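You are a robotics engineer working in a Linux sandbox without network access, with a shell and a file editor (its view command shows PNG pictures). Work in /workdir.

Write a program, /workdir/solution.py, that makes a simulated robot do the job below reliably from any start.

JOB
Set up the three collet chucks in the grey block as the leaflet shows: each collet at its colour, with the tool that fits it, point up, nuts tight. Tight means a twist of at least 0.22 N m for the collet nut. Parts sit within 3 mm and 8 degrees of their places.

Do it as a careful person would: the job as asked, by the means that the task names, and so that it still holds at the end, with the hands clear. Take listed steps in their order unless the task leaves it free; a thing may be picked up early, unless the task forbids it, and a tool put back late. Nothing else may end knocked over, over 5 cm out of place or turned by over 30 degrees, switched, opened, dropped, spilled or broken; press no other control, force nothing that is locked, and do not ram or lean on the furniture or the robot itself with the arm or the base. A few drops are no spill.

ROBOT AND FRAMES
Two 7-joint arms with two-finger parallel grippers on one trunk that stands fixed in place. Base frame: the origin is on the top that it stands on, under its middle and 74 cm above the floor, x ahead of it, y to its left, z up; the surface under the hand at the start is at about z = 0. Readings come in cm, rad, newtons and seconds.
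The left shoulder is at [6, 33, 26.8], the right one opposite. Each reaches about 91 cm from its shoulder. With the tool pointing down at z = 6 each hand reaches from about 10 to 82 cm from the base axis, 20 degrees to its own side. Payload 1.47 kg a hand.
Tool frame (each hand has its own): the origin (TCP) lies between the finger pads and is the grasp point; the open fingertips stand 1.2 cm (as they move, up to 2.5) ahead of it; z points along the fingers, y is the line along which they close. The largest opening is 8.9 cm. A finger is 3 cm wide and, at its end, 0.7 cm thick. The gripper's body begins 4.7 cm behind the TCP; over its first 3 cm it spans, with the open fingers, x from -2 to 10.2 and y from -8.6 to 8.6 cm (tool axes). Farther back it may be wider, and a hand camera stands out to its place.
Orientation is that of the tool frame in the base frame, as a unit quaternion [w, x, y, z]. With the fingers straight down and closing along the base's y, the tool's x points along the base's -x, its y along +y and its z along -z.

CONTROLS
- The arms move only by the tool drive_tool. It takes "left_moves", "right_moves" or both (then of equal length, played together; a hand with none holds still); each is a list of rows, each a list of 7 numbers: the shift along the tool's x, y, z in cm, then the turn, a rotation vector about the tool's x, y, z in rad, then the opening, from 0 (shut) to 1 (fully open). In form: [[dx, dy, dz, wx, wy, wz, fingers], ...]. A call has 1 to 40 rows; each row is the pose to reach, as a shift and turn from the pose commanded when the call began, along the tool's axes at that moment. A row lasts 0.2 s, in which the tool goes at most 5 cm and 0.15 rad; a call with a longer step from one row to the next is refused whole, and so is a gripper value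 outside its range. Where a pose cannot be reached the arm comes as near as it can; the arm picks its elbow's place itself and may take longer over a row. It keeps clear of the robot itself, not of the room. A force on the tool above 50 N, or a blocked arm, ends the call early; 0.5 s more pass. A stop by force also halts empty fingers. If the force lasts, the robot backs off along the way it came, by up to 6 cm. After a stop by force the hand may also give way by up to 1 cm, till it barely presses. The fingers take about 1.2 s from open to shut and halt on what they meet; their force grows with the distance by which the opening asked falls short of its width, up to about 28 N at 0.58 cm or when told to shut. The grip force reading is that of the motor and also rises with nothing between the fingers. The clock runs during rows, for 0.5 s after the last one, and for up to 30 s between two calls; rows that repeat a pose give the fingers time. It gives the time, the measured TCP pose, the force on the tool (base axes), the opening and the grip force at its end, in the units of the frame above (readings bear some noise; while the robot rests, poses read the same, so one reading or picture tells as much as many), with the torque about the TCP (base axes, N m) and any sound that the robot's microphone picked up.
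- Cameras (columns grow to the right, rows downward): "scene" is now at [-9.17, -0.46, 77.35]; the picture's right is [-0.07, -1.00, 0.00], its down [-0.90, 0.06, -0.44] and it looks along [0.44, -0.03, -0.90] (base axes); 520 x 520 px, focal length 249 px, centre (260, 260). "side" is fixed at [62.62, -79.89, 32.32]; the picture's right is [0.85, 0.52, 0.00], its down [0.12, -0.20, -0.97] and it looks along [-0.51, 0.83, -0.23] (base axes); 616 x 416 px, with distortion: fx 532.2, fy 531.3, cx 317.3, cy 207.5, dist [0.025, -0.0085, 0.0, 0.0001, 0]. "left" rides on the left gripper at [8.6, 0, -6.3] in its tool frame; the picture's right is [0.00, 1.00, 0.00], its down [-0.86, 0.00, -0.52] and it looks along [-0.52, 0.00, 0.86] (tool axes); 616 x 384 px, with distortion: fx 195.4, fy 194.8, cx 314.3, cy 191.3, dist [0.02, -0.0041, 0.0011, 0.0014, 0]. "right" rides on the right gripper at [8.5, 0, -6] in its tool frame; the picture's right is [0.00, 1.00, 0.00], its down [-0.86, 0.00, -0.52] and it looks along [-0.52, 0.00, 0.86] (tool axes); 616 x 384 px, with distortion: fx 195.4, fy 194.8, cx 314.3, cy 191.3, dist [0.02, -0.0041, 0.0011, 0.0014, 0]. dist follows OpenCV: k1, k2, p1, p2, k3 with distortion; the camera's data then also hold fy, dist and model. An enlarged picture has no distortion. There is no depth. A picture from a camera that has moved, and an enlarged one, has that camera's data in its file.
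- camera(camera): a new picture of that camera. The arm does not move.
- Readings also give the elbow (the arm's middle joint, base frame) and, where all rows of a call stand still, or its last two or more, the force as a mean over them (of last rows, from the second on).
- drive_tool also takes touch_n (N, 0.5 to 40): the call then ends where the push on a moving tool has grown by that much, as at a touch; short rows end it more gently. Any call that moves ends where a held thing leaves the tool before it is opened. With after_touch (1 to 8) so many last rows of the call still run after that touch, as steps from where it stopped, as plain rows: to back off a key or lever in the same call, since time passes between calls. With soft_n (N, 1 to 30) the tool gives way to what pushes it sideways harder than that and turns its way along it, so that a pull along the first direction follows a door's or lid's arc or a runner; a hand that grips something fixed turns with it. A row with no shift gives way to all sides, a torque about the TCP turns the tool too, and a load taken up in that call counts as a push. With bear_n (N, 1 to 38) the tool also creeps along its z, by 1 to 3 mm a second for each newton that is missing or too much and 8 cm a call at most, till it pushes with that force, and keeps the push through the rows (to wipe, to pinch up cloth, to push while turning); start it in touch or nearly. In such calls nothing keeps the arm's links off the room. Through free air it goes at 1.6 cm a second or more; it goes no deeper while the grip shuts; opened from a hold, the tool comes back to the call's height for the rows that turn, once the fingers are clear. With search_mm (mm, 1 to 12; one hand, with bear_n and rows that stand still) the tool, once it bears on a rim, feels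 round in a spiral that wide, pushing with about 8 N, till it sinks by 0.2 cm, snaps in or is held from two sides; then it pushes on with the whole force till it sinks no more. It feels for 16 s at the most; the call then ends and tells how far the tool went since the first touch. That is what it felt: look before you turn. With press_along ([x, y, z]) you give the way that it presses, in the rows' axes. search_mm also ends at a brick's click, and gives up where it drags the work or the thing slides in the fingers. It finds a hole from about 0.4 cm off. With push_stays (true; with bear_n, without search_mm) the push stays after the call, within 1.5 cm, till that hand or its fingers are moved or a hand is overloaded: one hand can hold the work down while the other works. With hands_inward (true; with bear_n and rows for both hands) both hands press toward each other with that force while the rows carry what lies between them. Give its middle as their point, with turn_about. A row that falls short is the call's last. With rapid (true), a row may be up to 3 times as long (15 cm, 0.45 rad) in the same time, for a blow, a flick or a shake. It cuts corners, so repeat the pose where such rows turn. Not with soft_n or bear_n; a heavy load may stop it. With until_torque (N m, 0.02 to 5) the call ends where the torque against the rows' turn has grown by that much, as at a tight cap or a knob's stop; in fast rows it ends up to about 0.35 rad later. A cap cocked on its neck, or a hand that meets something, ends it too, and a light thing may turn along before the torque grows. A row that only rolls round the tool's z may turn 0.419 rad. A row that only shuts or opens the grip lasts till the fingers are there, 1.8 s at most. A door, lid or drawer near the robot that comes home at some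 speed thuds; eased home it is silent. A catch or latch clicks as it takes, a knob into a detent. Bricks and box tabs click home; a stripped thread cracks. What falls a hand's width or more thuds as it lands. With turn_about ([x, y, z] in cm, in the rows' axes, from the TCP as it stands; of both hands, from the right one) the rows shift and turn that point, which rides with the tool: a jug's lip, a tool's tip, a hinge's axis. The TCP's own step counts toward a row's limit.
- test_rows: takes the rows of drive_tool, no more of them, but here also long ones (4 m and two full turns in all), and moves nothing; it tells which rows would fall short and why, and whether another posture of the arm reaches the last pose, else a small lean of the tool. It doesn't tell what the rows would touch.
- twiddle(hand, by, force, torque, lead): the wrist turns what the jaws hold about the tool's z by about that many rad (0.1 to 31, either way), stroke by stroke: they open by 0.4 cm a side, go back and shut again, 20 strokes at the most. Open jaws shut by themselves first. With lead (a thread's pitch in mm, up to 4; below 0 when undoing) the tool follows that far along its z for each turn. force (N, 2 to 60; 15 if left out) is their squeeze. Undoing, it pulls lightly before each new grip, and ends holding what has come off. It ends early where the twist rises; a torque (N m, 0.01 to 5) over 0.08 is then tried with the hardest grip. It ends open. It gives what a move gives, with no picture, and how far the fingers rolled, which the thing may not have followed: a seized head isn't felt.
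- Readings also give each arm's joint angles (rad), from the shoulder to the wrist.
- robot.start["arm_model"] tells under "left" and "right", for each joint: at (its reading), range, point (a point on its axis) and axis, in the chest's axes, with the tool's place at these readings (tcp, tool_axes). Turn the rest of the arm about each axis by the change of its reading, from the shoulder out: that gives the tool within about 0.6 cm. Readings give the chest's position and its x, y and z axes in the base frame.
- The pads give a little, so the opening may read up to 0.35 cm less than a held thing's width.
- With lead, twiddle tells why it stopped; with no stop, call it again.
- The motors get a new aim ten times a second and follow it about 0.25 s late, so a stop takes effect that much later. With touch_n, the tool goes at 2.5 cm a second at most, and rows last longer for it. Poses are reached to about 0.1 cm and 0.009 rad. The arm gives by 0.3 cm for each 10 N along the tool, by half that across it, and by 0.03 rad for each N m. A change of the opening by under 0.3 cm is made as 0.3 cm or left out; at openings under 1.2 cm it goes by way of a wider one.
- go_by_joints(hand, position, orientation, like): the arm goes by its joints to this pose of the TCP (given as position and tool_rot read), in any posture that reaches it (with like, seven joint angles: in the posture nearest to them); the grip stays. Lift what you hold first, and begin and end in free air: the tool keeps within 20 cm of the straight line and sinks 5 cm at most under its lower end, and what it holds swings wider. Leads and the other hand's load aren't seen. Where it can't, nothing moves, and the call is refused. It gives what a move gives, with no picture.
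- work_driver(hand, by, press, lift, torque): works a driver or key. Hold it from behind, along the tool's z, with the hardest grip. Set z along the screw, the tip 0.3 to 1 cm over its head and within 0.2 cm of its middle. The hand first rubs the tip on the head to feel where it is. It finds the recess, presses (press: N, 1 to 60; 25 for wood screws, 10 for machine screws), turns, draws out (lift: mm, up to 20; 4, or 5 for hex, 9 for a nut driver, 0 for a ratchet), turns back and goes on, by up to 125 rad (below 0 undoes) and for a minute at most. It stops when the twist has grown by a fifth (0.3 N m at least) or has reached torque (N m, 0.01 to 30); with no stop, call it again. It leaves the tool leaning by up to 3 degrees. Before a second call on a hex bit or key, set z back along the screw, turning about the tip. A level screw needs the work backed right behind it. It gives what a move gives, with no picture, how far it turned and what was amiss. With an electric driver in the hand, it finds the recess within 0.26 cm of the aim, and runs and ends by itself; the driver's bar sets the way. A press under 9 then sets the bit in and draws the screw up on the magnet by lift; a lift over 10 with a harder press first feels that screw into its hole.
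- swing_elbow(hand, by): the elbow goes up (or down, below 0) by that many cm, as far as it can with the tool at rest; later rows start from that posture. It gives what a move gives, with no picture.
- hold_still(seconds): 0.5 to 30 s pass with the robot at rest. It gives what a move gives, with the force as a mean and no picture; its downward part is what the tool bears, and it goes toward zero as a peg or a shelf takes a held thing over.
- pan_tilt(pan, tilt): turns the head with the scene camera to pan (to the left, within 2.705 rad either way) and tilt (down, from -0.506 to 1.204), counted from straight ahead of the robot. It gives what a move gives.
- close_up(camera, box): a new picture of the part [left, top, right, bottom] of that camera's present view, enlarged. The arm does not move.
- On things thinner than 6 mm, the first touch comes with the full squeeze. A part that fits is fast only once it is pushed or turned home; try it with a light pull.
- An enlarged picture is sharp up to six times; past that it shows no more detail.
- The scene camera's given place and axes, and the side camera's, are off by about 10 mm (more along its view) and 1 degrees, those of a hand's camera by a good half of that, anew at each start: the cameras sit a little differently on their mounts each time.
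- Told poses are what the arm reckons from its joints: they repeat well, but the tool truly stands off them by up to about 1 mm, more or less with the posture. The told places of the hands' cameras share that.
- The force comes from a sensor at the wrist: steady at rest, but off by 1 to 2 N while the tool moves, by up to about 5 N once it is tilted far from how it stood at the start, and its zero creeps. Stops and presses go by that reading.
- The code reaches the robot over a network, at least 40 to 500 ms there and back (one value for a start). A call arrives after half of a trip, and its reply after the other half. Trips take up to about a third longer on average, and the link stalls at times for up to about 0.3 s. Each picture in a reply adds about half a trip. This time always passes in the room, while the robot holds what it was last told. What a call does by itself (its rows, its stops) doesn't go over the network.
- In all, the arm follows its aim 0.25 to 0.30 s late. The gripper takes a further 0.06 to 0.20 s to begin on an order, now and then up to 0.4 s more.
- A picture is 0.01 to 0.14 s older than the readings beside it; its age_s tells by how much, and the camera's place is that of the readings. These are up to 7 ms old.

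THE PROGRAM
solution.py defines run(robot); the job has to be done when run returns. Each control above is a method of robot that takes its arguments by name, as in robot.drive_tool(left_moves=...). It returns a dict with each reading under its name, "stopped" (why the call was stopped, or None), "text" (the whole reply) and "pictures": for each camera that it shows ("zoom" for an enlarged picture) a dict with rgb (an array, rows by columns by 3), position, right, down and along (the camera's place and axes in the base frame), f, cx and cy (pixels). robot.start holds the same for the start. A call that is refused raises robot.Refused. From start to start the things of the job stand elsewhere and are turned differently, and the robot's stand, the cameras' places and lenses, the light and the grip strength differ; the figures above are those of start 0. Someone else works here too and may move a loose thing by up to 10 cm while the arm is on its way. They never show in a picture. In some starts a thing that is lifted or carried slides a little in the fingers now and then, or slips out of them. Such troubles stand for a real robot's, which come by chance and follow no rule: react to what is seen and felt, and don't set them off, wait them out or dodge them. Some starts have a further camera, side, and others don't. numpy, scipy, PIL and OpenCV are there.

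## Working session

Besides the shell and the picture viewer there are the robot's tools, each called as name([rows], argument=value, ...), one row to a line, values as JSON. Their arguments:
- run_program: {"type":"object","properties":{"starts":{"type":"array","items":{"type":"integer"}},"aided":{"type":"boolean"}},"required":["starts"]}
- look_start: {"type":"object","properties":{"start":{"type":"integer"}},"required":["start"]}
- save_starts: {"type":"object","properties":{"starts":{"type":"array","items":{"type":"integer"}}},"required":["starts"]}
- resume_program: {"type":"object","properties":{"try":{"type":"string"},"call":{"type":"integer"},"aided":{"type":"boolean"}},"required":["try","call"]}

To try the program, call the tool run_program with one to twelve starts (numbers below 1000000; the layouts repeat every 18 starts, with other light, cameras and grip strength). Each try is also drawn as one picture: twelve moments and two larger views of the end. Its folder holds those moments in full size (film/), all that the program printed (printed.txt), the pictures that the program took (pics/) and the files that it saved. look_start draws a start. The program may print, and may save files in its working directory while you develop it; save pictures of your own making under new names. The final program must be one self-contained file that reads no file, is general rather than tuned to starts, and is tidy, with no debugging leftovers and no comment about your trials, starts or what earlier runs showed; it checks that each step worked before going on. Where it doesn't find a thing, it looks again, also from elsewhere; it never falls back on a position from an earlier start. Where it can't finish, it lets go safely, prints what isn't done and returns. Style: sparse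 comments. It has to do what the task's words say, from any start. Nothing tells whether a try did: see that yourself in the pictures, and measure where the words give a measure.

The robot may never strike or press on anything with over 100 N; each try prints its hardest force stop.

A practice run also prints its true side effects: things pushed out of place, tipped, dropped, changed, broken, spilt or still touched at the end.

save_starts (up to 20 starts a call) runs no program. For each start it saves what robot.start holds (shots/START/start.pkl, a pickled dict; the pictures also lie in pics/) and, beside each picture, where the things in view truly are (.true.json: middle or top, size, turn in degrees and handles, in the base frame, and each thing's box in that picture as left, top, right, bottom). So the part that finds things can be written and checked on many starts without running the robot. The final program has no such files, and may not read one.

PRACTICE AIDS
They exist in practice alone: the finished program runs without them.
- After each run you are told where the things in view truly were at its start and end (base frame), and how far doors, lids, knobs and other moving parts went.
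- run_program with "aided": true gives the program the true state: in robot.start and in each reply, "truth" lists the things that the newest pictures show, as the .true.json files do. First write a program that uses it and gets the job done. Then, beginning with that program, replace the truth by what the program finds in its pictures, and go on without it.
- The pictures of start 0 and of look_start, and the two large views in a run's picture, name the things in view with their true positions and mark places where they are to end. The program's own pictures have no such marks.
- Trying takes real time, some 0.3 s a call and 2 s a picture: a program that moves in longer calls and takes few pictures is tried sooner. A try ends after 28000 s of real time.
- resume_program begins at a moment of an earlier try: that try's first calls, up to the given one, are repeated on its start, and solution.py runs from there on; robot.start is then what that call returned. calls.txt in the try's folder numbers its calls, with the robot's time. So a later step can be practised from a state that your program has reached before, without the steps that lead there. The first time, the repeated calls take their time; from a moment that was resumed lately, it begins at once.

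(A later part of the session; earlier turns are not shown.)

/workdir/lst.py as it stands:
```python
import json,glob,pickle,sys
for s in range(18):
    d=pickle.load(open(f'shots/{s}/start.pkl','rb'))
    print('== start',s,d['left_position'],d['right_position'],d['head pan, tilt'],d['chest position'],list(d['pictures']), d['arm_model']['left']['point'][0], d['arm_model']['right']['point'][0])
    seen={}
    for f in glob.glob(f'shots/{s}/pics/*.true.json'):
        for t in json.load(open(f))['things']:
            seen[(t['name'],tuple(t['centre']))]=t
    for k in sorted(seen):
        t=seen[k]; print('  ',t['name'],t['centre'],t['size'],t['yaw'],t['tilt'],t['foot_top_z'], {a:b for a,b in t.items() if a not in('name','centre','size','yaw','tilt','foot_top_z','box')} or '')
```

```bash
cd /workdir && ls runs | tail -30 && cat runs/027_start15/say.txt | head -150
```

```text
022_start21
022_start23
022_start24
023_start0
024_start0
024_start1
024_start2
024_start3
024_start4
024_start5
024_start6
024_start7
024_start8
025_start10
025_start11
025_start12
025_start13
025_start14
025_start15
025_start16
025_start17
025_start9
026_start0
026_start12
026_start13
026_start15
027_start0
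027_start12
027_start13
027_start15
[5 p-1 6s] go look right [38.6 -8.  33.8] yaw -0 pitch 15 cost 0.2
[15 p3 15s] mount [ 9.09  0.36 -5.61] 0.96
[16 p4 29s] observe eye [31. -8. 42.] missing ['leaflet']
[18 p4 35s] go look right [ 7.9 -8.5 35.5] yaw -60 pitch 0 cost 0.8
[19 p5 36s]  refine grey block sup 0.95 [26.92 -4.87 -0.  ] spin -0.2
[19 p5 37s] observe eye [ 4. -0. 41.] missing ['leaflet']
[22 p5 42s] go look right [49.8 -8.  34.2] yaw 150 pitch 15 cost 0.2
[23 p6 43s] observe eye [ 56. -12.  42.] missing []
[23 p6 43s] ===== fill red 0
[28 p6 48s] go approach right [33.   6.   9.4] yaw 165 pitch 0 cost 0.0
[29 p7 48s]  refine grey block sup 0.96 [27.09 -4.96 -0.  ] spin -0.1
[29 p7 52s] observe eye [42.  3. 26.] missing []
[31 p8 57s]  refine chuck sup 0.71 [33.22  6.02  0.  ] spin 134.3
[37 p8 67s] go insert right [27.   2.5  9.9] yaw -150 pitch 0 cost 0.0
[38 p9 68s]  fit chuck sup 0.83 foot [26.91  2.54 11.05] d [-0.1  -0.02  0.24] deg [ 0.3  0.9 -1.7]
[38 p9 68s]  fit grey block sup 0.84 foot [27.07 -4.9  -0.  ] d [0.07 0.07 0.  ] deg [0.  0.  0.2]
[40 p9 76s]  feel False tcp [27.21  2.71 10.69] foot [27.    2.55  1.13] F [ 0.   0.4 -4.4] w 3.08
[42 p9 80s]  feel False tcp [27.24  2.74 10.73] foot [27.05  2.6   1.17] F [ 0.   0.3 -4.2] w 3.08
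[44 p9 84s]  feel False tcp [27.28  2.78 10.81] foot [27.04  2.66  1.25] F [-0.3 -0.2 -3.1] w 3.08
[46 p9 88s]  feel False tcp [27.27  2.78 10.66] foot [27.04  2.58  1.1 ] F [-0.3  0.2 -3.7] w 3.08
[48 p9 93s]  feel False tcp [27.29  2.81 10.87] foot [27.04  2.66  1.31] F [ 0.1 -0.1 -2.9] w 3.08
[50 p9 98s]  feel False tcp [27.27  2.73 10.8 ] foot [27.12  2.54  1.24] F [ 0.4  0.2 -3.2] w 3.08
[52 p9 104s]  feel False tcp [27.27  2.72 10.84] foot [27.04  2.61  1.28] F [ 0.5  0.2 -2.5] w 3.08
[54 p9 108s]  feel False tcp [27.23  2.72 10.7 ] foot [27.    2.58  1.14] F [ 0.2  0.6 -4.3] w 3.08
[57 p10 112s]  fit grey block sup 0.73 foot [27.06 -4.92 -0.  ] d [-0.01 -0.03  0.  ] deg [ 0.   0.  -0.1]
[57 p10 113s]  fit chuck sup 0.78 foot [27.03  2.57  0.62] d [-0.03 -0.01  0.  ] deg [0.  0.  0.4]
[57 p10 113s] ===== fill blue 0
[61 p10 119s] go approach right [40.9  8.1  9.4] yaw -0 pitch 0 cost 0.0
[62 p11 121s] observe eye [32.  8. 26.] missing []
[64 p12 125s]  refine chuck sup 0.91 [40.84  8.04  0.  ] spin 116.9
[70 p12 140s] go insert right [27.  -5.  10.1] yaw -117 pitch 0 cost 0.0
[71 p13 141s]  fit chuck sup 0.78 foot [27.04 -5.02 11.2 ] d [-0.05 -0.03  0.06] deg [ 0.2  0.5 -0.3]
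[71 p13 141s]  fit grey block sup 0.81 foot [27.02 -4.91 -0.  ] d [-0.04  0.01  0.  ] deg [ 0.   0.  -0.1]
[73 p13 152s]  feel False tcp [27.01 -4.91 10.17] foot [26.97 -5.    0.67] F [ 0.1  0.2 -4.3] w 3.08
[76 p14 156s]  fit grey block sup 0.80 foot [27.02 -4.92 -0.  ] d [ 0.   -0.02  0.  ] deg [0.  0.  0.1]
[76 p14 156s]  fit chuck sup 0.81 foot [27.01 -4.96  0.61] d [-0.01 -0.03 -0.01] deg [0.  0.  4.2]
[76 p14 156s] ===== fill yellow 0
[82 p14 166s] go approach left [51.3 21.4  9.4] yaw 75 pitch 0 cost 0.0
[83 p15 167s] observe eye [49. 13. 27.] missing []
[85 p16 170s]  refine chuck sup 0.27 [51.16 21.28  0.  ] spin 20.4
[85 p16 170s] !! yellow: the chuck is not where it was
[87 p16 172s] go look left [48.  26.6 27.6] yaw 90 pitch 15 cost 0.2
[97 p20 180s] mount [ 8.69 -0.23 -5.57] 0.97
[98 p21 181s] observe eye [48. 20. 35.] missing []
[101 p21 185s] go approach left [51.3 21.4  9.4] yaw 75 pitch 0 cost 0.0
[102 p22 187s] observe eye [49. 13. 26.] missing []
[104 p23 191s]  refine chuck sup 0.83 [51.3  21.48  0.  ] spin 147.1
[110 p23 209s] go insert left [ 27.  -12.4  10. ] yaw 108 pitch 0 cost 0.0
[111 p24 210s]  fit chuck sup 0.88 foot [ 27.01 -12.39  11.26] d [-0.1   0.02  0.14] deg [-0.1  0.2 -2.7]
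[111 p24 210s]  fit grey block sup 0.88 foot [27.07 -5.01 -0.  ] d [ 0.04 -0.09  0.  ] deg [0. 0. 0.]
[113 p24 224s]  feel False tcp [ 27.09 -12.68  10.75] foot [ 27.09 -12.52   1.22] F [-0.2  0.6 -4. ] w 3.0
[115 p24 230s]  feel False tcp [ 27.14 -12.68  10.78] foot [ 27.08 -12.53   1.25] F [-0.8  0.3 -3.3] w 3.0
[117 p24 236s]  feel False tcp [ 27.11 -12.75  10.59] foot [ 27.07 -12.62   1.06] F [-0.4 -0.1 -2.7] w 3.0
[120 p25 239s]  fit grey block sup 0.83 foot [27.02 -4.94 -0.  ] d [-0.05  0.07  0.  ] deg [0.  0.  0.1]
[120 p25 239s]  fit chuck sup 0.78 foot [ 27.01 -12.4    0.58] d [-0.03  0.04 -0.04] deg [ 0.   0.  -3.1]
[120 p25 239s] ===== fill red 1
[123 p25 242s] go approach left [ 17.  -16.4   4.7] yaw 120 pitch 0 cost 2.0
[124 p26 243s]  refine grey block sup 0.90 [26.98 -4.91 -0.  ] spin 0.2
[124 p26 244s] observe eye [ 22. -24.  21.] missing []
[126 p27 248s]  refine red collet sup 0.76 [ 17.37 -16.36   0.  ] spin 0.0
[132 p27 258s] go insert left [27.   2.6 12.6] yaw 135 pitch 0 cost 0.0
[133 p28 259s]  fit red collet sup 0.93 foot [26.98  2.71 13.59] d [-0.16  0.    0.1 ] deg [-0.1 -1.6 -0. ]
[133 p28 259s]  fit stack sup 0.79 foot [27.01  2.58 -0.  ] d [-0.04  0.    0.  ] deg [0.  0.  1.3]
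[135 p28 266s]  feel False tcp [27.03  2.53 12.75] foot [27.05  2.53  7.91] F [-0.3  0.   0.2] w 1.96
[138 p29 269s]  fit stack sup 0.77 foot [26.98  2.55 -0.  ] d [-0.03 -0.03  0.  ] deg [0.  0.  0.4]
[138 p29 269s]  fit red collet sup 0.93 foot [27.02  2.54  7.86] d [ 0.04 -0.01  0.01] deg [ 0.  0. -0.]
[138 p29 269s] ===== fill blue 1
[143 p29 278s] go approach right [ 32.4 -40.5   4.7] yaw 75 pitch 0 cost 2.0
[144 p30 280s] observe eye [ 30. -49.  21.] missing []
[146 p31 284s]  refine blue collet sup 0.77 [ 32.61 -40.39   0.  ] spin 0.0
[152 p31 297s] go insert right [27.  -4.9 12.5] yaw 135 pitch 0 cost 0.0
[153 p32 298s]  fit blue collet sup 0.90 foot [26.93 -4.76 13.66] d [-0.11 -0.04  0.03] deg [ 0.7 -1.  -0. ]
[153 p32 298s]  fit stack sup 0.80 foot [27.04 -4.91 -0.  ] d [0.02 0.01 0.  ] deg [ 0.   0.  -0.3]
[155 p32 304s]  feel False tcp [27.06 -4.89 12.81] foot [27.03 -4.88  8.17] F [0.3 0.4 1.1] w 1.96
[158 p33 308s]  fit stack sup 0.78 foot [27.06 -4.99 -0.  ] d [ 0.02 -0.07  0.  ] deg [ 0.   0.  -0.2]
[158 p33 308s]  fit blue collet sup 0.93 foot [27.14 -4.96  7.9 ] d [0.07 0.02 0.05] deg [ 0.  0. -0.]
[158 p33 308s] ===== fill yellow 1
[164 p33 313s] REFUSED go_by_joints {'hand': 'right', 'position': [16.42729220641779, -23.510676507316408, 22.01221406898712], 'orientation': [0.017036873430941936, 0.9829629761186953, 0.12940960233990328, -0.1294089925229437]} it found no way there; nothing moved
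[166 p33 313s] REFUSED go_by_joints {'hand': 'right', 'position': [16.427306188426574, -23.51067154340977, 16.012208429332162], 'orientation': [0.017037086855465858, 0.9829629131445341, 0.12940952255126037, -0.12940952255126037]} it found no way there; nothing moved
[168 p33 314s] REFUSED go_by_joints {'hand': 'right', 'position': [16.401896318957384, -23.449326691919126, 16.012208429332162], 'orientation': [0.033782664431261836, 0.9576621969425485, 0.25660481229257076, -0.1260786200725191]} it found no way there; nothing moved
[170 p33 314s] REFUSED go_by_joints {'hand': 'right', 'position': [16.30879703569721, -23.356227408658953, 16.012208429332162], 'orientation': [0.06526309611002577, 0.858616436401261, 0.495722430686905, -0.11303899832181542]} it found no way there; nothing moved
[172 p33 315s] REFUSED go_by_joints {'hand': 'right', 'position': [16.401896318957384, -23.449326691919126, 16.012208429332162], 'orientation': [0.033782664431261836, 0.9576621969425485, 0.25660481229257076, -0.1260786200725191]} it found no way there; nothing moved
[174 p33 315s] REFUSED go_by_joints {'hand': 'right', 'position': [16.427306188426574, -23.51067154340977, 16.012208429332162], 'orientation': [0.017037086855465858, 0.9829629131445341, 0.12940952255126037, -0.12940952255126037]} it found no way there; nothing moved
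[175 p33 315s] TEST right hand would fall short: row 1 (row 1: the arm would meet the robot's body; short by 1.8 cm and 0.087 rad; another posture of the arm reaches the last pose)
[176 p33 316s] REFUSED go_by_joints {'hand': 'right', 'position': [16.11578991517281, -23.330817539189763, 16.012208429332162], 'orientation': [0.10355339059327373, 0.603553390593274, 0.7865660924854929, -0.07945931129894558]} it found no way there; nothing moved
[177 p33 316s] TEST right hand would fall short: row 1 (row 1: the arm would meet the robot's body; short by 1.8 cm and 0.087 rad; another posture of the arm reaches the last pose)
[179 p33 317s] REFUSED go_by_joints {'hand': 'right', 'position': [16.11578991517281, -23.330817539189763, 16.012208429332162], 'orientation': [0.10355339059327373, 0.603553390593274, 0.7865660924854929, -0.07945931129894558]} it found no way there; nothing moved
[181 p33 318s] REFUSED go_by_joints {'hand': 'right', 'position': [16.401896318957384, -23.449326691919126, 16.012208429332162], 'orientation': [0.033782664431261836, 0.9576621969425485, 0.25660481229257076, -0.1260786200725191]} it found no way there; nothing moved
[183 p33 319s] REFUSED go_by_joints {'hand': 'right', 'position': [16.427306188426574, -23.51067154340977, 16.012208429332162], 'orientation': [0.017037086855465858, 0.9829629131445341, 0.12940952255126037, -0.12940952255126037]} it found no way there; nothing moved
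[185 p33 319s] REFUSED go_by_joints {'hand': 'right', 'position': [16.401896318957384, -23.449326691919126, 16.012208429332162], 'orientation': [0.033782664431261836, 0.9576621969425485, 0.25660481229257076, -0.1260786200725191]} it found no way there; nothing moved
[187 p33 320s] REFUSED go_by_joints {'hand': 'right', 'position': [16.30879703569721, -23.356227408658953, 16.012208429332162], 'orientation': [0.06526309611002577, 0.858616436401261, 0.495722430686905, -0.11303899832181542]} it found no way there; nothing moved
[189 p33 320s] REFUSED go_by_joints {'hand': 'right', 'position': [16.427306188426574, -23.51067154340977, 16.012208429332162], 'orientation': [0.017037086855465858, 0.9829629131445341, 0.12940952255126037, -0.12940952255126037]} it found no way there; nothing moved
[191 p33 320s] REFUSED go_by_joints {'hand': 'right', 'position': [16.30879703569721, -23.356227408658953, 16.012208429332162], 'orientation': [0.06526309611002577, 0.858616436401261, 0.495722430686905, -0.11303899832181542]} it found no way there; nothing moved
[193 p33 321s] REFUSED go_by_joints {'hand': 'right', 'position': [16.435973021704733, -23.576502677926648, 16.012208429332162], 'orientation': [-7.992424175358916e-18, 0.9914448613738104, -6.070848880062641e-17, -0.13052619222005157]} it found no way there; nothing moved
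[194 p33 321s] TEST right hand would fall short: row 1 (row 1: the arm would meet the robot's body; short by 1.4 cm and 0.07 rad; another posture of the arm reaches the last pose)
[195 p33 321s] REFUSED go_by_joints {'hand': 'right', 'position': [16.11578991517281, -23.330817539189763, 16.012208429332162], 'orientation': [0.10355339059327373, 0.603553390593274, 0.7865660924854929, -0.07945931129894558]} it found no way there; nothing moved
[196 p33 322s] TEST right hand would fall short: row 1 (row 1: the arm would meet the robot's body; short by 1.4 cm and 0.07 rad; another posture of the arm reaches the last pose)
[197 p33 322s] REFUSED go_by_joints {'hand': 'right', 'position': [16.11578991517281, -23.330817539189763, 16.012208429332162], 'orientation': [0.10355339059327373, 0.603553390593274, 0.7865660924854929, -0.07945931129894558]} it found no way there; nothing moved
[199 p33 322s] REFUSED go_by_joints {'hand': 'right', 'position': [16.427306188426574, -23.642333812443525, 16.012208429332162], 'orientation': [-0.017037086855465875, 0.9829629131445341, -0.12940952255126048, -0.12940952255126037]} it found no way there; nothing moved
[203 p33 327s] go approach right [ 16.4 -23.6   5. ] yaw 165 pitch -15 cost 2.4
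[204 p34 328s] observe eye [ 26. -27.  19.] missing []
[206 p35 333s]  refine yellow collet sup 0.81 [ 16.14 -23.64   0.  ] spin 0.0
[212 p35 346s] go insert right [ 26.8 -12.6  12.9] yaw 30 pitch -15 cost 0.0
[213 p36 348s]  fit yellow collet sup 0.87 foot [ 27.52 -12.22  13.28] d [-0.33 -0.04  0.49] deg [ 0.2  4.1 -0.1]
[213 p36 348s]  fit stack sup 0.86 foot [ 27.05 -12.48  -0.  ] d [ 0.01 -0.04  0.  ] deg [0.  0.  0.9]
[215 p36 353s]  feel False tcp [ 26.09 -12.99  15.28] foot [ 27.03 -12.43   9.92] F [0.1 0.4 0.4] w 1.96
[219 p36 358s] go insert right [ 26.1 -13.   13.2] yaw 31 pitch -19 cost 0.0
[220 p37 359s]  fit yellow collet sup 0.85 foot [ 26.9  -12.58  13.75] d [ 0.08 -0.   -0.05] deg [-0.   1.7 -0. ]
[220 p37 359s]  fit stack sup 0.86 foot [ 27.   -12.47  -0.  ] d [-0.05  0.01  0.  ] deg [ 0.  0. -0.]
[222 p37 364s]  feel False tcp [ 26.06 -12.96  15.25] foot [ 27.09 -12.41   9.95] F [0.7 0.7 0.4] w 1.96
[226 p37 369s] go insert right [ 26.  -13.   13.2] yaw 31 pitch -21 cost 0.0
[227 p38 370s]  fit yellow collet sup 0.83 foot [ 26.9  -12.56  13.75] d [ 0.1  -0.01 -0.07] deg [ 0.1  1.8 -0.1]
[227 p38 370s]  fit stack sup 0.84 foot [ 27.06 -12.47  -0.  ] d [ 0.06 -0.01  0.  ] deg [0. 0. 0.]
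[229 p38 375s]  feel False tcp [ 25.99 -13.09  15.21] foot [ 27.02 -12.48   9.97] F [ 0.5  0.6 -0.4] w 1.96
[233 p38 380s] go insert right [ 25.9 -12.8  13.1] yaw 16 pitch -23 cost 0.0
[234 p39 381s]  fit yellow collet sup 0.74 foot [ 26.57 -12.59  14.11] d [ 0.32  0.02 -0.51] deg [ 0.2 -3.4 -0. ]
[234 p39 381s]  fit stack sup 0.84 foot [ 27.01 -12.47  -0.  ] d [-0.04  0.01  0.  ] deg [ 0.   0.  -0.2]
[236 p39 389s]  feel False tcp [ 26.57 -12.59  13.02] foot [ 26.98 -12.49   8.09] F [0.  0.  0.6] w 1.96
[239 p40 392s]  fit stack sup 0.83 foot [ 27.06 -12.46  -0.  ] d [0.05 0.01 0.  ] deg [ 0.   0.  -0.1]
[239 p40 392s]  fit yellow collet sup 0.67 foot [ 27.06 -12.43   7.76] d [-0.    0.03 -0.09] deg [ 0.  0. -0.]
[239 p40 392s] ===== fill red 2
[246 p40 398s] go approach right [ 45.3 -27.5   8.5] yaw -135 pitch 0 cost 2.0
[247 p41 400s] observe eye [ 52. -21.  25.] missing []
[249 p42 403s]  refine gold drill sup 0.62 [ 45.34 -27.46   0.5 ] spin 14.1
[255 p42 416s] go insert right [27.   2.5 14.5] yaw -87 pitch -0 cost 0.0
[256 p43 417s]  fit gold drill sup 0.96 foot [26.97  2.5  14.53] d [-0.09 -0.01  0.23] deg [-0.3  3.6  0. ]
[256 p43 417s]  fit stack sup 0.82 foot [26.95  2.61 -0.  ] d [-0.03  0.05  0.  ] deg [0.  0.  0.4]
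[258 p43 422s]  feel False tcp [26.97  3.16 18.02] foot [26.98  2.59  9.87] F [ 0.5  0.5 -0.3] w 0.81
[261 p44 425s]  fit stack sup 0.83 foot [26.98  2.6  -0.  ] d [ 0.04 -0.01  0.  ] deg [ 0.   0.  -0.8]
[261 p44 426s]  fit gold drill sup 0.68 foot [26.95  2.61  6.7 ] d [-0.03  0.01  0.1 ] deg [ 0.  0. -0.]
[261 p44 426s] ===== fill blue 2
[263 p44 428s] TEST right hand would fall short: row 16, 17, 18, 19, 20 (row 16: joint 2, 7 at its end (1 is at the shoulder); short by 0.3 cm and 0.436 rad; another posture of the arm reaches the last pose)
[267 p44 430s] go approach right [ 46.4 -32.1   8.5] yaw -135 pitch 0 cost 2.0
[268 p45 431s] observe eye [ 53. -26.  25.] missing []
[270 p46 435s]  refine silver reamer sup 0.44 [ 46.63 -32.03   0.5 ] spin 14.1
[276 p46 447s] go insert right [27.1 -4.9 14.6] yaw -105 pitch 0 cost 0.0
[277 p47 447s]  fit silver reamer sup 0.93 foot [27.02 -5.14 14.63] d [-0.14 -0.02  0.1 ] deg [ 0.2 -1.1 -0. ]
[277 p47 447s]  fit stack sup 0.69 foot [27.02 -4.87 -0.  ] d [-0.05  0.12  0.  ] deg [0.  0.  0.3]
[279 p47 452s]  feel False tcp [27.1  -4.82 19.09] foot [27.11 -4.84 11.01] F [ 0.5  0.7 -0.4] w 1.01
[283 p47 457s] go insert right [27.  -4.8 14.7] yaw -104 pitch 1 cost 0.0
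[284 p48 457s]  fit silver reamer sup 0.95 foot [26.92 -4.95 14.76] d [-0.05 -0.01 -0.  ] deg [ 0.  -0.4 -0. ]
[284 p48 457s]  fit stack sup 0.79 foot [26.99 -4.87 -0.  ] d [-0.02  0.01  0.  ] deg [ 0.   0.  -0.3]
[286 p48 465s]  feel False tcp [27.   -4.86 14.68] foot [27.   -4.86  6.6 ] F [0.2 0.6 0.5] w 1.01
[289 p49 468s]  fit stack sup 0.78 foot [27.01 -4.88 -0.  ] d [ 0.02 -0.02  0.  ] deg [ 0.  0. -0.]
[289 p49 468s]  fit silver reamer sup 0.76 foot [27.   -4.86  6.46] d [-0.02  0.02 -0.14] deg [ 0.  0. -0.]
[289 p49 468s] ===== fill yellow 2
[294 p49 471s] go approach right [ 44.3 -22.7   8.5] yaw -135 pitch 0 cost 2.0
[295 p50 472s] observe eye [ 51. -16.  25.] missing []
[297 p51 474s]  refine black tap sup 0.52 [ 44.32 -22.66   0.5 ] spin 14.1
[303 p51 483s] go insert right [ 27.1 -12.5  14.6] yaw -118 pitch 0 cost 0.0
```

View /workdir/start0/pics/000_scene.png

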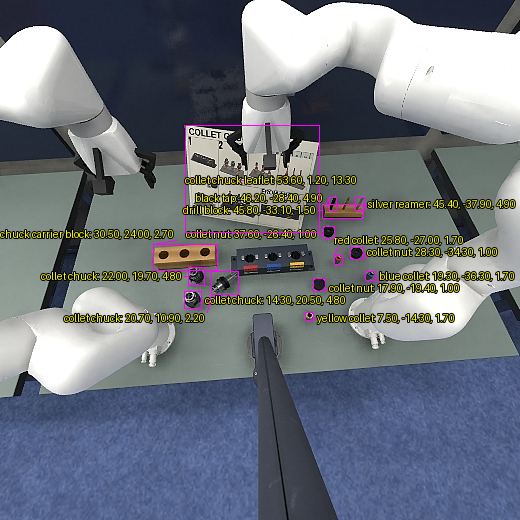

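```bash
cd /workdir && ls runs/027_start15 && python3 lg.py 027_15:9,10,28,29,43,44 cols=3 && python3 lst.py | head -60
```

```text
calls.txt
film
film.png
log.pkl
pics
printed.txt
say.txt
solution.py
== start 0 [35.87, 29.3, 33.03] [39.04, -3.3, 33.79] [-0.066, 1.117] [-0.02, -0.0, 26.8] ['scene', 'right', 'left', 'side'] [6.0, 33.0, 0.0] [6.0, -33.0, 0.0]
   black tap [46.2, -28.4, 4.9] [1.2, 1.2, 8.8] -95.0 0 [0.5, 9.3] 
   blue collet [19.3, -36.3, 1.7] [2.0, 2.0, 3.4] 56.0 0 [0.0, 3.4] 
   chuck carrier block [30.5, 24.0, 2.7] [20.0, 5.8, 5.4] -90.0 0 [0.0, 5.4] 
   collet chuck [14.3, 20.5, 4.8] [4.3, 4.6, 9.6] -136.0 0 [0.0, 9.6] 
   collet chuck [20.7, 10.9, 2.2] [4.3, 4.6, 9.6] 33.0 79 [-1.7, 6.1] 
   collet chuck [22.0, 19.7, 4.8] [4.3, 4.6, 9.6] 158.0 0 [0.0, 9.6] 
   collet chuck leaflet [53.6, 1.2, 13.3] [42.0, 19.3, 26.5] -106.0 0 [0.0, 26.5] 
   collet nut [17.9, -19.4, 1.0] [3.8, 3.8, 2.0] 176.0 0 [0.0, 2.1] 
   collet nut [28.3, -34.3, 1.0] [3.8, 3.8, 2.0] -47.0 0 [0.0, 2.1] 
   collet nut [37.6, -26.4, 1.0] [3.8, 3.8, 2.0] 49.0 0 [0.0, 2.1] 
   drill block [45.8, -33.1, 1.5] [14.0, 4.0, 3.0] -95.0 0 [0.0, 3.0] 
   gold drill [45.8, -33.1, 4.9] [0.8, 0.8, 8.8] -95.0 0 [0.5, 9.3] 
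   red collet [25.8, -27.0, 1.7] [2.0, 2.0, 3.4] 135.0 0 [0.0, 3.4] 
   silver reamer [45.4, -37.9, 4.9] [1.0, 1.0, 8.8] -95.0 0 [0.5, 9.3] 
   yellow collet [7.5, -14.3, 1.7] [2.0, 2.0, 3.4] 96.0 0 [0.0, 3.4] 
== start 1 [38.97, 41.45, 34.91] [46.19, 1.89, 35.14] [0.201, 1.141] [-0.0, -0.0, 26.81] ['scene', 'right', 'left', 'side'] [6.0, 33.0, 0.0] [6.0, -33.0, 0.0]
   black tap [49.1, -14.1, 4.9] [1.2, 1.2, 8.8] -107.0 0 [0.5, 9.3] 
   blue collet [6.9, -22.0, 1.7] [2.0, 2.0, 3.4] -61.0 0 [0.0, 3.4] 
   chuck carrier block [30.5, 34.0, 2.7] [20.0, 5.8, 5.4] -90.0 0 [0.0, 5.4] 
   collet chuck [19.3, 34.7, 4.8] [4.3, 4.6, 9.6] -175.0 0 [0.0, 9.6] 
   collet chuck [36.9, 25.8, 4.8] [4.3, 4.6, 9.6] 82.0 0 [0.0, 9.6] 
   collet chuck [43.6, 24.6, 4.8] [4.3, 4.6, 9.6] 170.0 0 [0.0, 9.6] 
   collet chuck leaflet [61.0, 17.9, 13.3] [42.0, 19.3, 26.5] -96.0 0 [0.0, 26.5] 
   collet nut [26.7, -21.3, 1.0] [3.8, 3.8, 2.0] -102.0 0 [0.0, 2.1] 
   collet nut [38.9, -19.3, 1.0] [3.8, 3.8, 2.0] 171.0 0 [0.0, 2.1] 
   collet nut [40.9, -5.6, 1.0] [3.8, 3.8, 2.0] 135.0 0 [0.0, 2.1] 
   drill block [47.7, -18.7, 1.5] [14.0, 4.0, 3.0] -107.0 0 [0.0, 3.0] 
   gold drill [47.7, -18.7, 4.9] [0.8, 0.8, 8.8] -107.0 0 [0.5, 9.3] 
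   red collet [6.0, -10.2, 1.7] [2.0, 2.0, 3.4] 57.0 0 [0.0, 3.4] 
   silver reamer [46.3, -23.3, 4.9] [1.0, 1.0, 8.8] -107.0 0 [0.5, 9.3] 
   yellow collet [14.8, -7.9, 1.7] [2.0, 2.0, 3.4] 5.0 0 [0.0, 3.4] 
== start 2 [37.5, 11.17, 34.27] [34.78, -18.02, 33.89] [-0.319, 1.051] [0.01, -0.01, 26.8] ['scene', 'right', 'left', 'side'] [6.0, 33.0, 0.0] [6.0, -33.0, 0.0]
   black tap [40.4, -33.1, 4.9] [1.2, 1.2, 8.8] -92.0 0 [0.5, 9.3] 
   blue collet [15.9, -46.7, 1.7] [2.0, 2.0, 3.4] 11.0 0 [0.0, 3.4] 
   chuck carrier block [18.9, 9.2, 2.7] [20.0, 5.8, 5.4] -72.0 0 [0.0, 5.4] 
   collet chuck [18.9, 9.2, 5.4] [4.3, 4.6, 9.6] -72.0 0 [0.6, 10.2] 
   collet chuck [39.8, 11.4, 4.8] [4.3, 4.6, 9.6] 152.0 0 [0.0, 9.6] 
   collet chuck [40.4, 0.4, 4.8] [4.3, 4.6, 9.6] -152.0 0 [0.0, 9.6] 
   collet chuck leaflet [64.8, -21.8, 13.3] [42.0, 19.3, 26.5] -91.0 0 [0.0, 26.5] 
   collet nut [23.0, -40.0, 1.0] [3.8, 3.8, 2.0] -89.0 0 [0.0, 2.1] 
   collet nut [46.9, -32.0, 1.0] [3.8, 3.8, 2.0] 82.0 0 [0.0, 2.1] 
   collet nut [47.9, -58.5, 1.0] [3.8, 3.8, 2.0] 149.0 0 [0.0, 2.1] 
   drill block [40.3, -37.9, 1.5] [14.0, 4.0, 3.0] -92.0 0 [0.0, 3.0] 
   gold drill [40.3, -37.9, 4.9] [0.8, 0.8, 8.8] -92.0 0 [0.5, 9.3] 
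   red collet [16.6, -33.8, 1.7] [2.0, 2.0, 3.4] -151.0 0 [0.0, 3.4] 
   silver reamer [40.1, -42.7, 4.9] [1.0, 1.0, 8.8] -92.0 0 [0.5, 9.3] 
   yellow collet [17.8, -25.7, 1.7] [2.0, 2.0, 3.4] -82.0 0 [0.0, 3.4] 
== start 3 [38.81, -5.54, 33.51] [6.86, -73.01, 27.98] [-0.646, 1.068] [-0.0, 0.0, 26.8] ['scene', 'right', 'left', 'side'] [6.0, 33.0, 0.0] [6.0, -33.0, 0.0]
   black tap [40.6, -48.7, 4.9] [1.2, 1.2, 8.8] -84.0 0 [0.5, 9.3] 
   blue collet [2.4, -60.3, 1.7] [2.0, 2.0, 3.4] 170.0 0 [0.0, 3.4] 
   chuck carrier block [25.5, -1.0, 2.7] [20.0, 5.8, 5.4] -90.0 0 [0.0, 5.4] 
   collet chuck [13.0, -1.0, 4.8] [4.3, 4.6, 9.6] -78.0 0 [0.0, 9.6] 
   collet chuck [39.1, -22.6, 4.8] [4.3, 4.6, 9.6] 92.0 0 [0.0, 9.6] 
   collet chuck [43.3, -5.3, 4.8] [4.3, 4.6, 9.6] 174.0 0 [0.0, 9.6] 
   collet chuck leaflet [57.4, -37.8, 13.3] [42.0, 19.3, 26.5] -86.0 0 [0.0, 26.5] 
   collet nut [29.7, -37.3, 1.0] [3.8, 3.8, 2.0] -92.0 0 [0.0, 2.1] 
   collet nut [33.3, -57.9, 1.0] [3.8, 3.8, 2.0] 2.0 0 [0.0, 2.1] 
   collet nut [38.7, -66.2, 1.0] [3.8, 3.8, 2.0] -124.0 0 [0.0, 2.1] 
   gold drill [41.1, -53.5, 4.9] [0.8, 0.8, 8.8] -84.0 0 [0.5, 9.3] Traceback (most recent call last):
  File "/workdir/lst.py", line 10, in <module>
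    t=seen[k]; print('  ',t['name'],t['centre'],t['size'],t['yaw'],t['tilt'],t['foot_top_z'], {a:b for a,b in t.items() if a not in('name','centre','size','yaw','tilt','foot_top_z','box')} or '')
               ~~~~~^^^^^^^^^^^^^^^^^^^^^^^^^^^^^^^^^^^^^^^^^^^^^^^^^^^^^^^^^^^^^^^^^^^^^^^^^^^^^^^^^^^^^^^^^^^^^^^^^^^^^^^^^^^^^^^^^^^^^^^^^^^^^^^^^^^^^^^^^^^^^^^^^^^^^^^^^^^^^^^^^^^^^^^^^^^^^^^
BrokenPipeError: [Errno 32] Broken pipe
```

View /workdir/v/a.png

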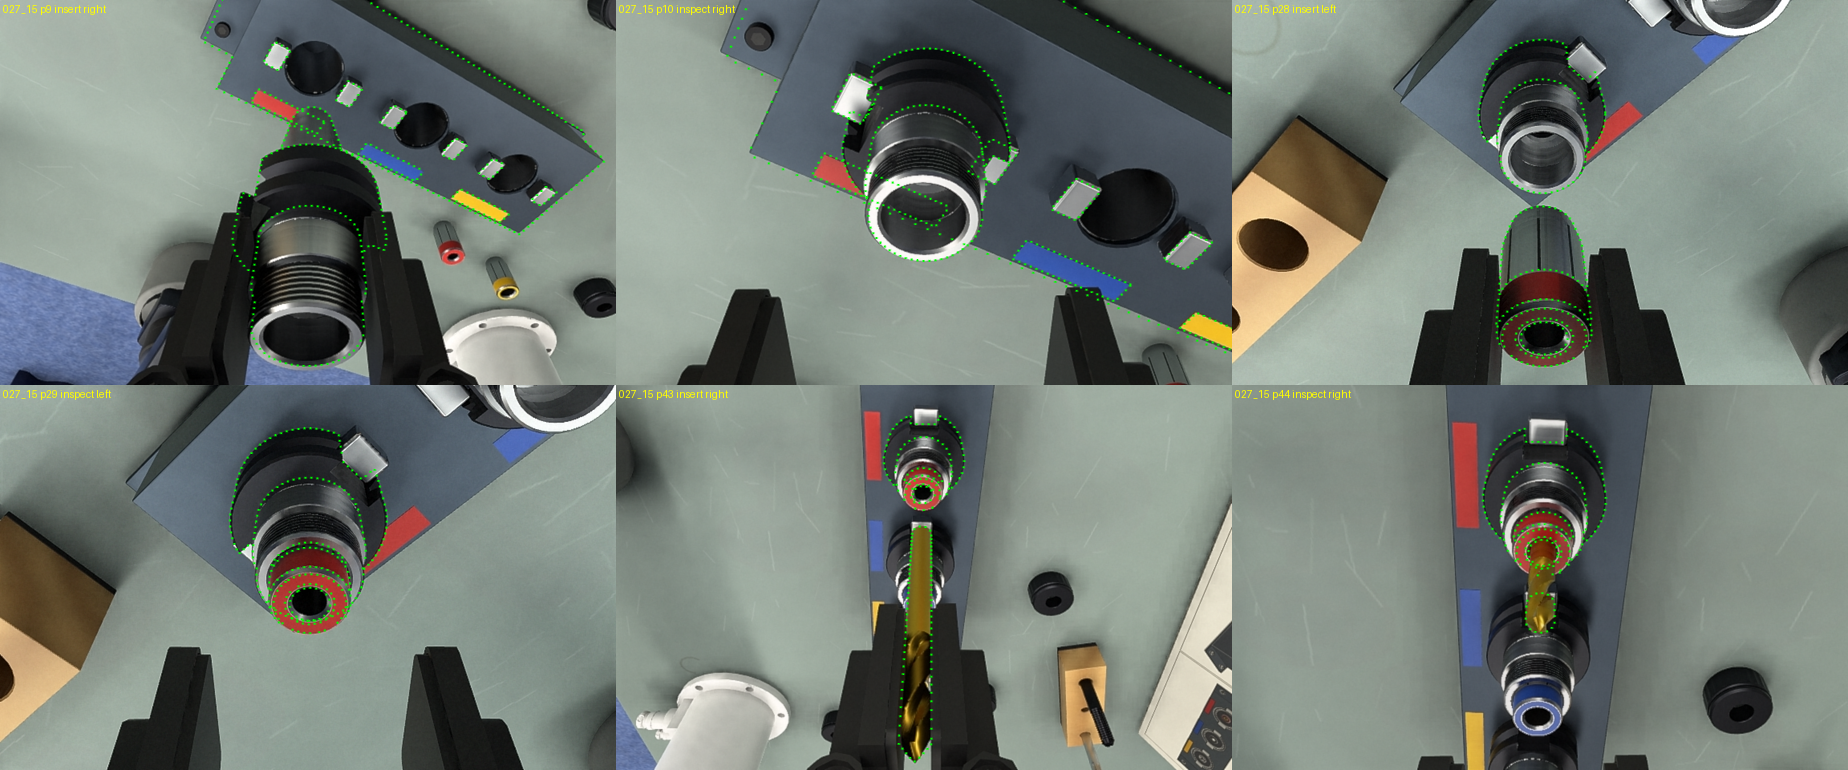

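```bash
cd /workdir && grep -n -B8 -A14 "left the tool" runs/027_start13/say.txt | cut -c1-220; grep -n -i -B2 -A3 "left the" runs/027_start13/calls.txt | cut -c1-300 | head -20; sed -n 1,12p runs/027_start13/calls.txt | cut -c1-200
```

```text
157-[298 p55 536s]  fit chuck sup 0.82 foot [26.88 -4.97 11.31] d [-0.05 -0.    0.  ] deg [ 0.  -0.4  0. ]
158-[298 p55 536s]  fit grey block sup 0.92 foot [26.87 -5.06 -0.  ] d [ 0.   -0.02 -0.  ] deg [0.  0.  0.1]
159-[300 p55 541s]  feel False tcp [26.71 -5.19 18.54] foot [26.92 -5.05  9.08] F [-0.2  0.4 -2.4] w 3.0
160-[304 p55 547s] go insert left [26.7 -5.2 10.1] yaw 46 pitch -1 cost 0.0
161-[305 p56 548s]  fit chuck sup 0.63 foot [26.71 -5.27 11.19] d [ 0.27 -0.    0.07] deg [ 0.1  3.  -0.6]
162-[305 p56 548s]  fit grey block sup 0.93 foot [26.86 -5.02 -0.  ] d [-0.01  0.04  0.  ] deg [ 0.   0.  -0.1]
163-[307 p56 554s]  feel False tcp [26.54 -5.44 18.57] foot [26.83 -5.14  9.04] F [-0.2 -0.2 -2.4] w 3.0
164-[309 p56 557s] !! blue: the chuck does not go in at blue
165:[311 p56 561s] STOPPED drive_tool stopped in row 7 (left hand): the held thing left the tool; the commanded pose is now the measured one
166-[311 p56 561s] ['heard: thud']
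167:[311 p56 561s] !! Stopped: the left hand was stopped on its way: stopped in row 7 (left hand): the held thing left the tool; the commanded pose is now the measured one.
168-[313 p56 565s] !! Not done: red collet at red, gold drill at red, nut at red, chuck at blue, blue collet at blue, silver reamer at blue, nut at blue, chuck at yellow, yellow collet at yellow, black tap at yellow, nut
169-[313 p56 565s] end
1 0.3 s test_rows
2 5.6 s drive_tool
3 8.3 s drive_tool
4 8.8 s test_rows
5 10.9 s drive_tool
6 11.1 s close_up
7 13.6 s drive_tool
8 14.8 s hold_still
9 14.9 s close_up
10 17.0 s drive_tool
11 18.2 s hold_still
12 18.3 s close_up
```

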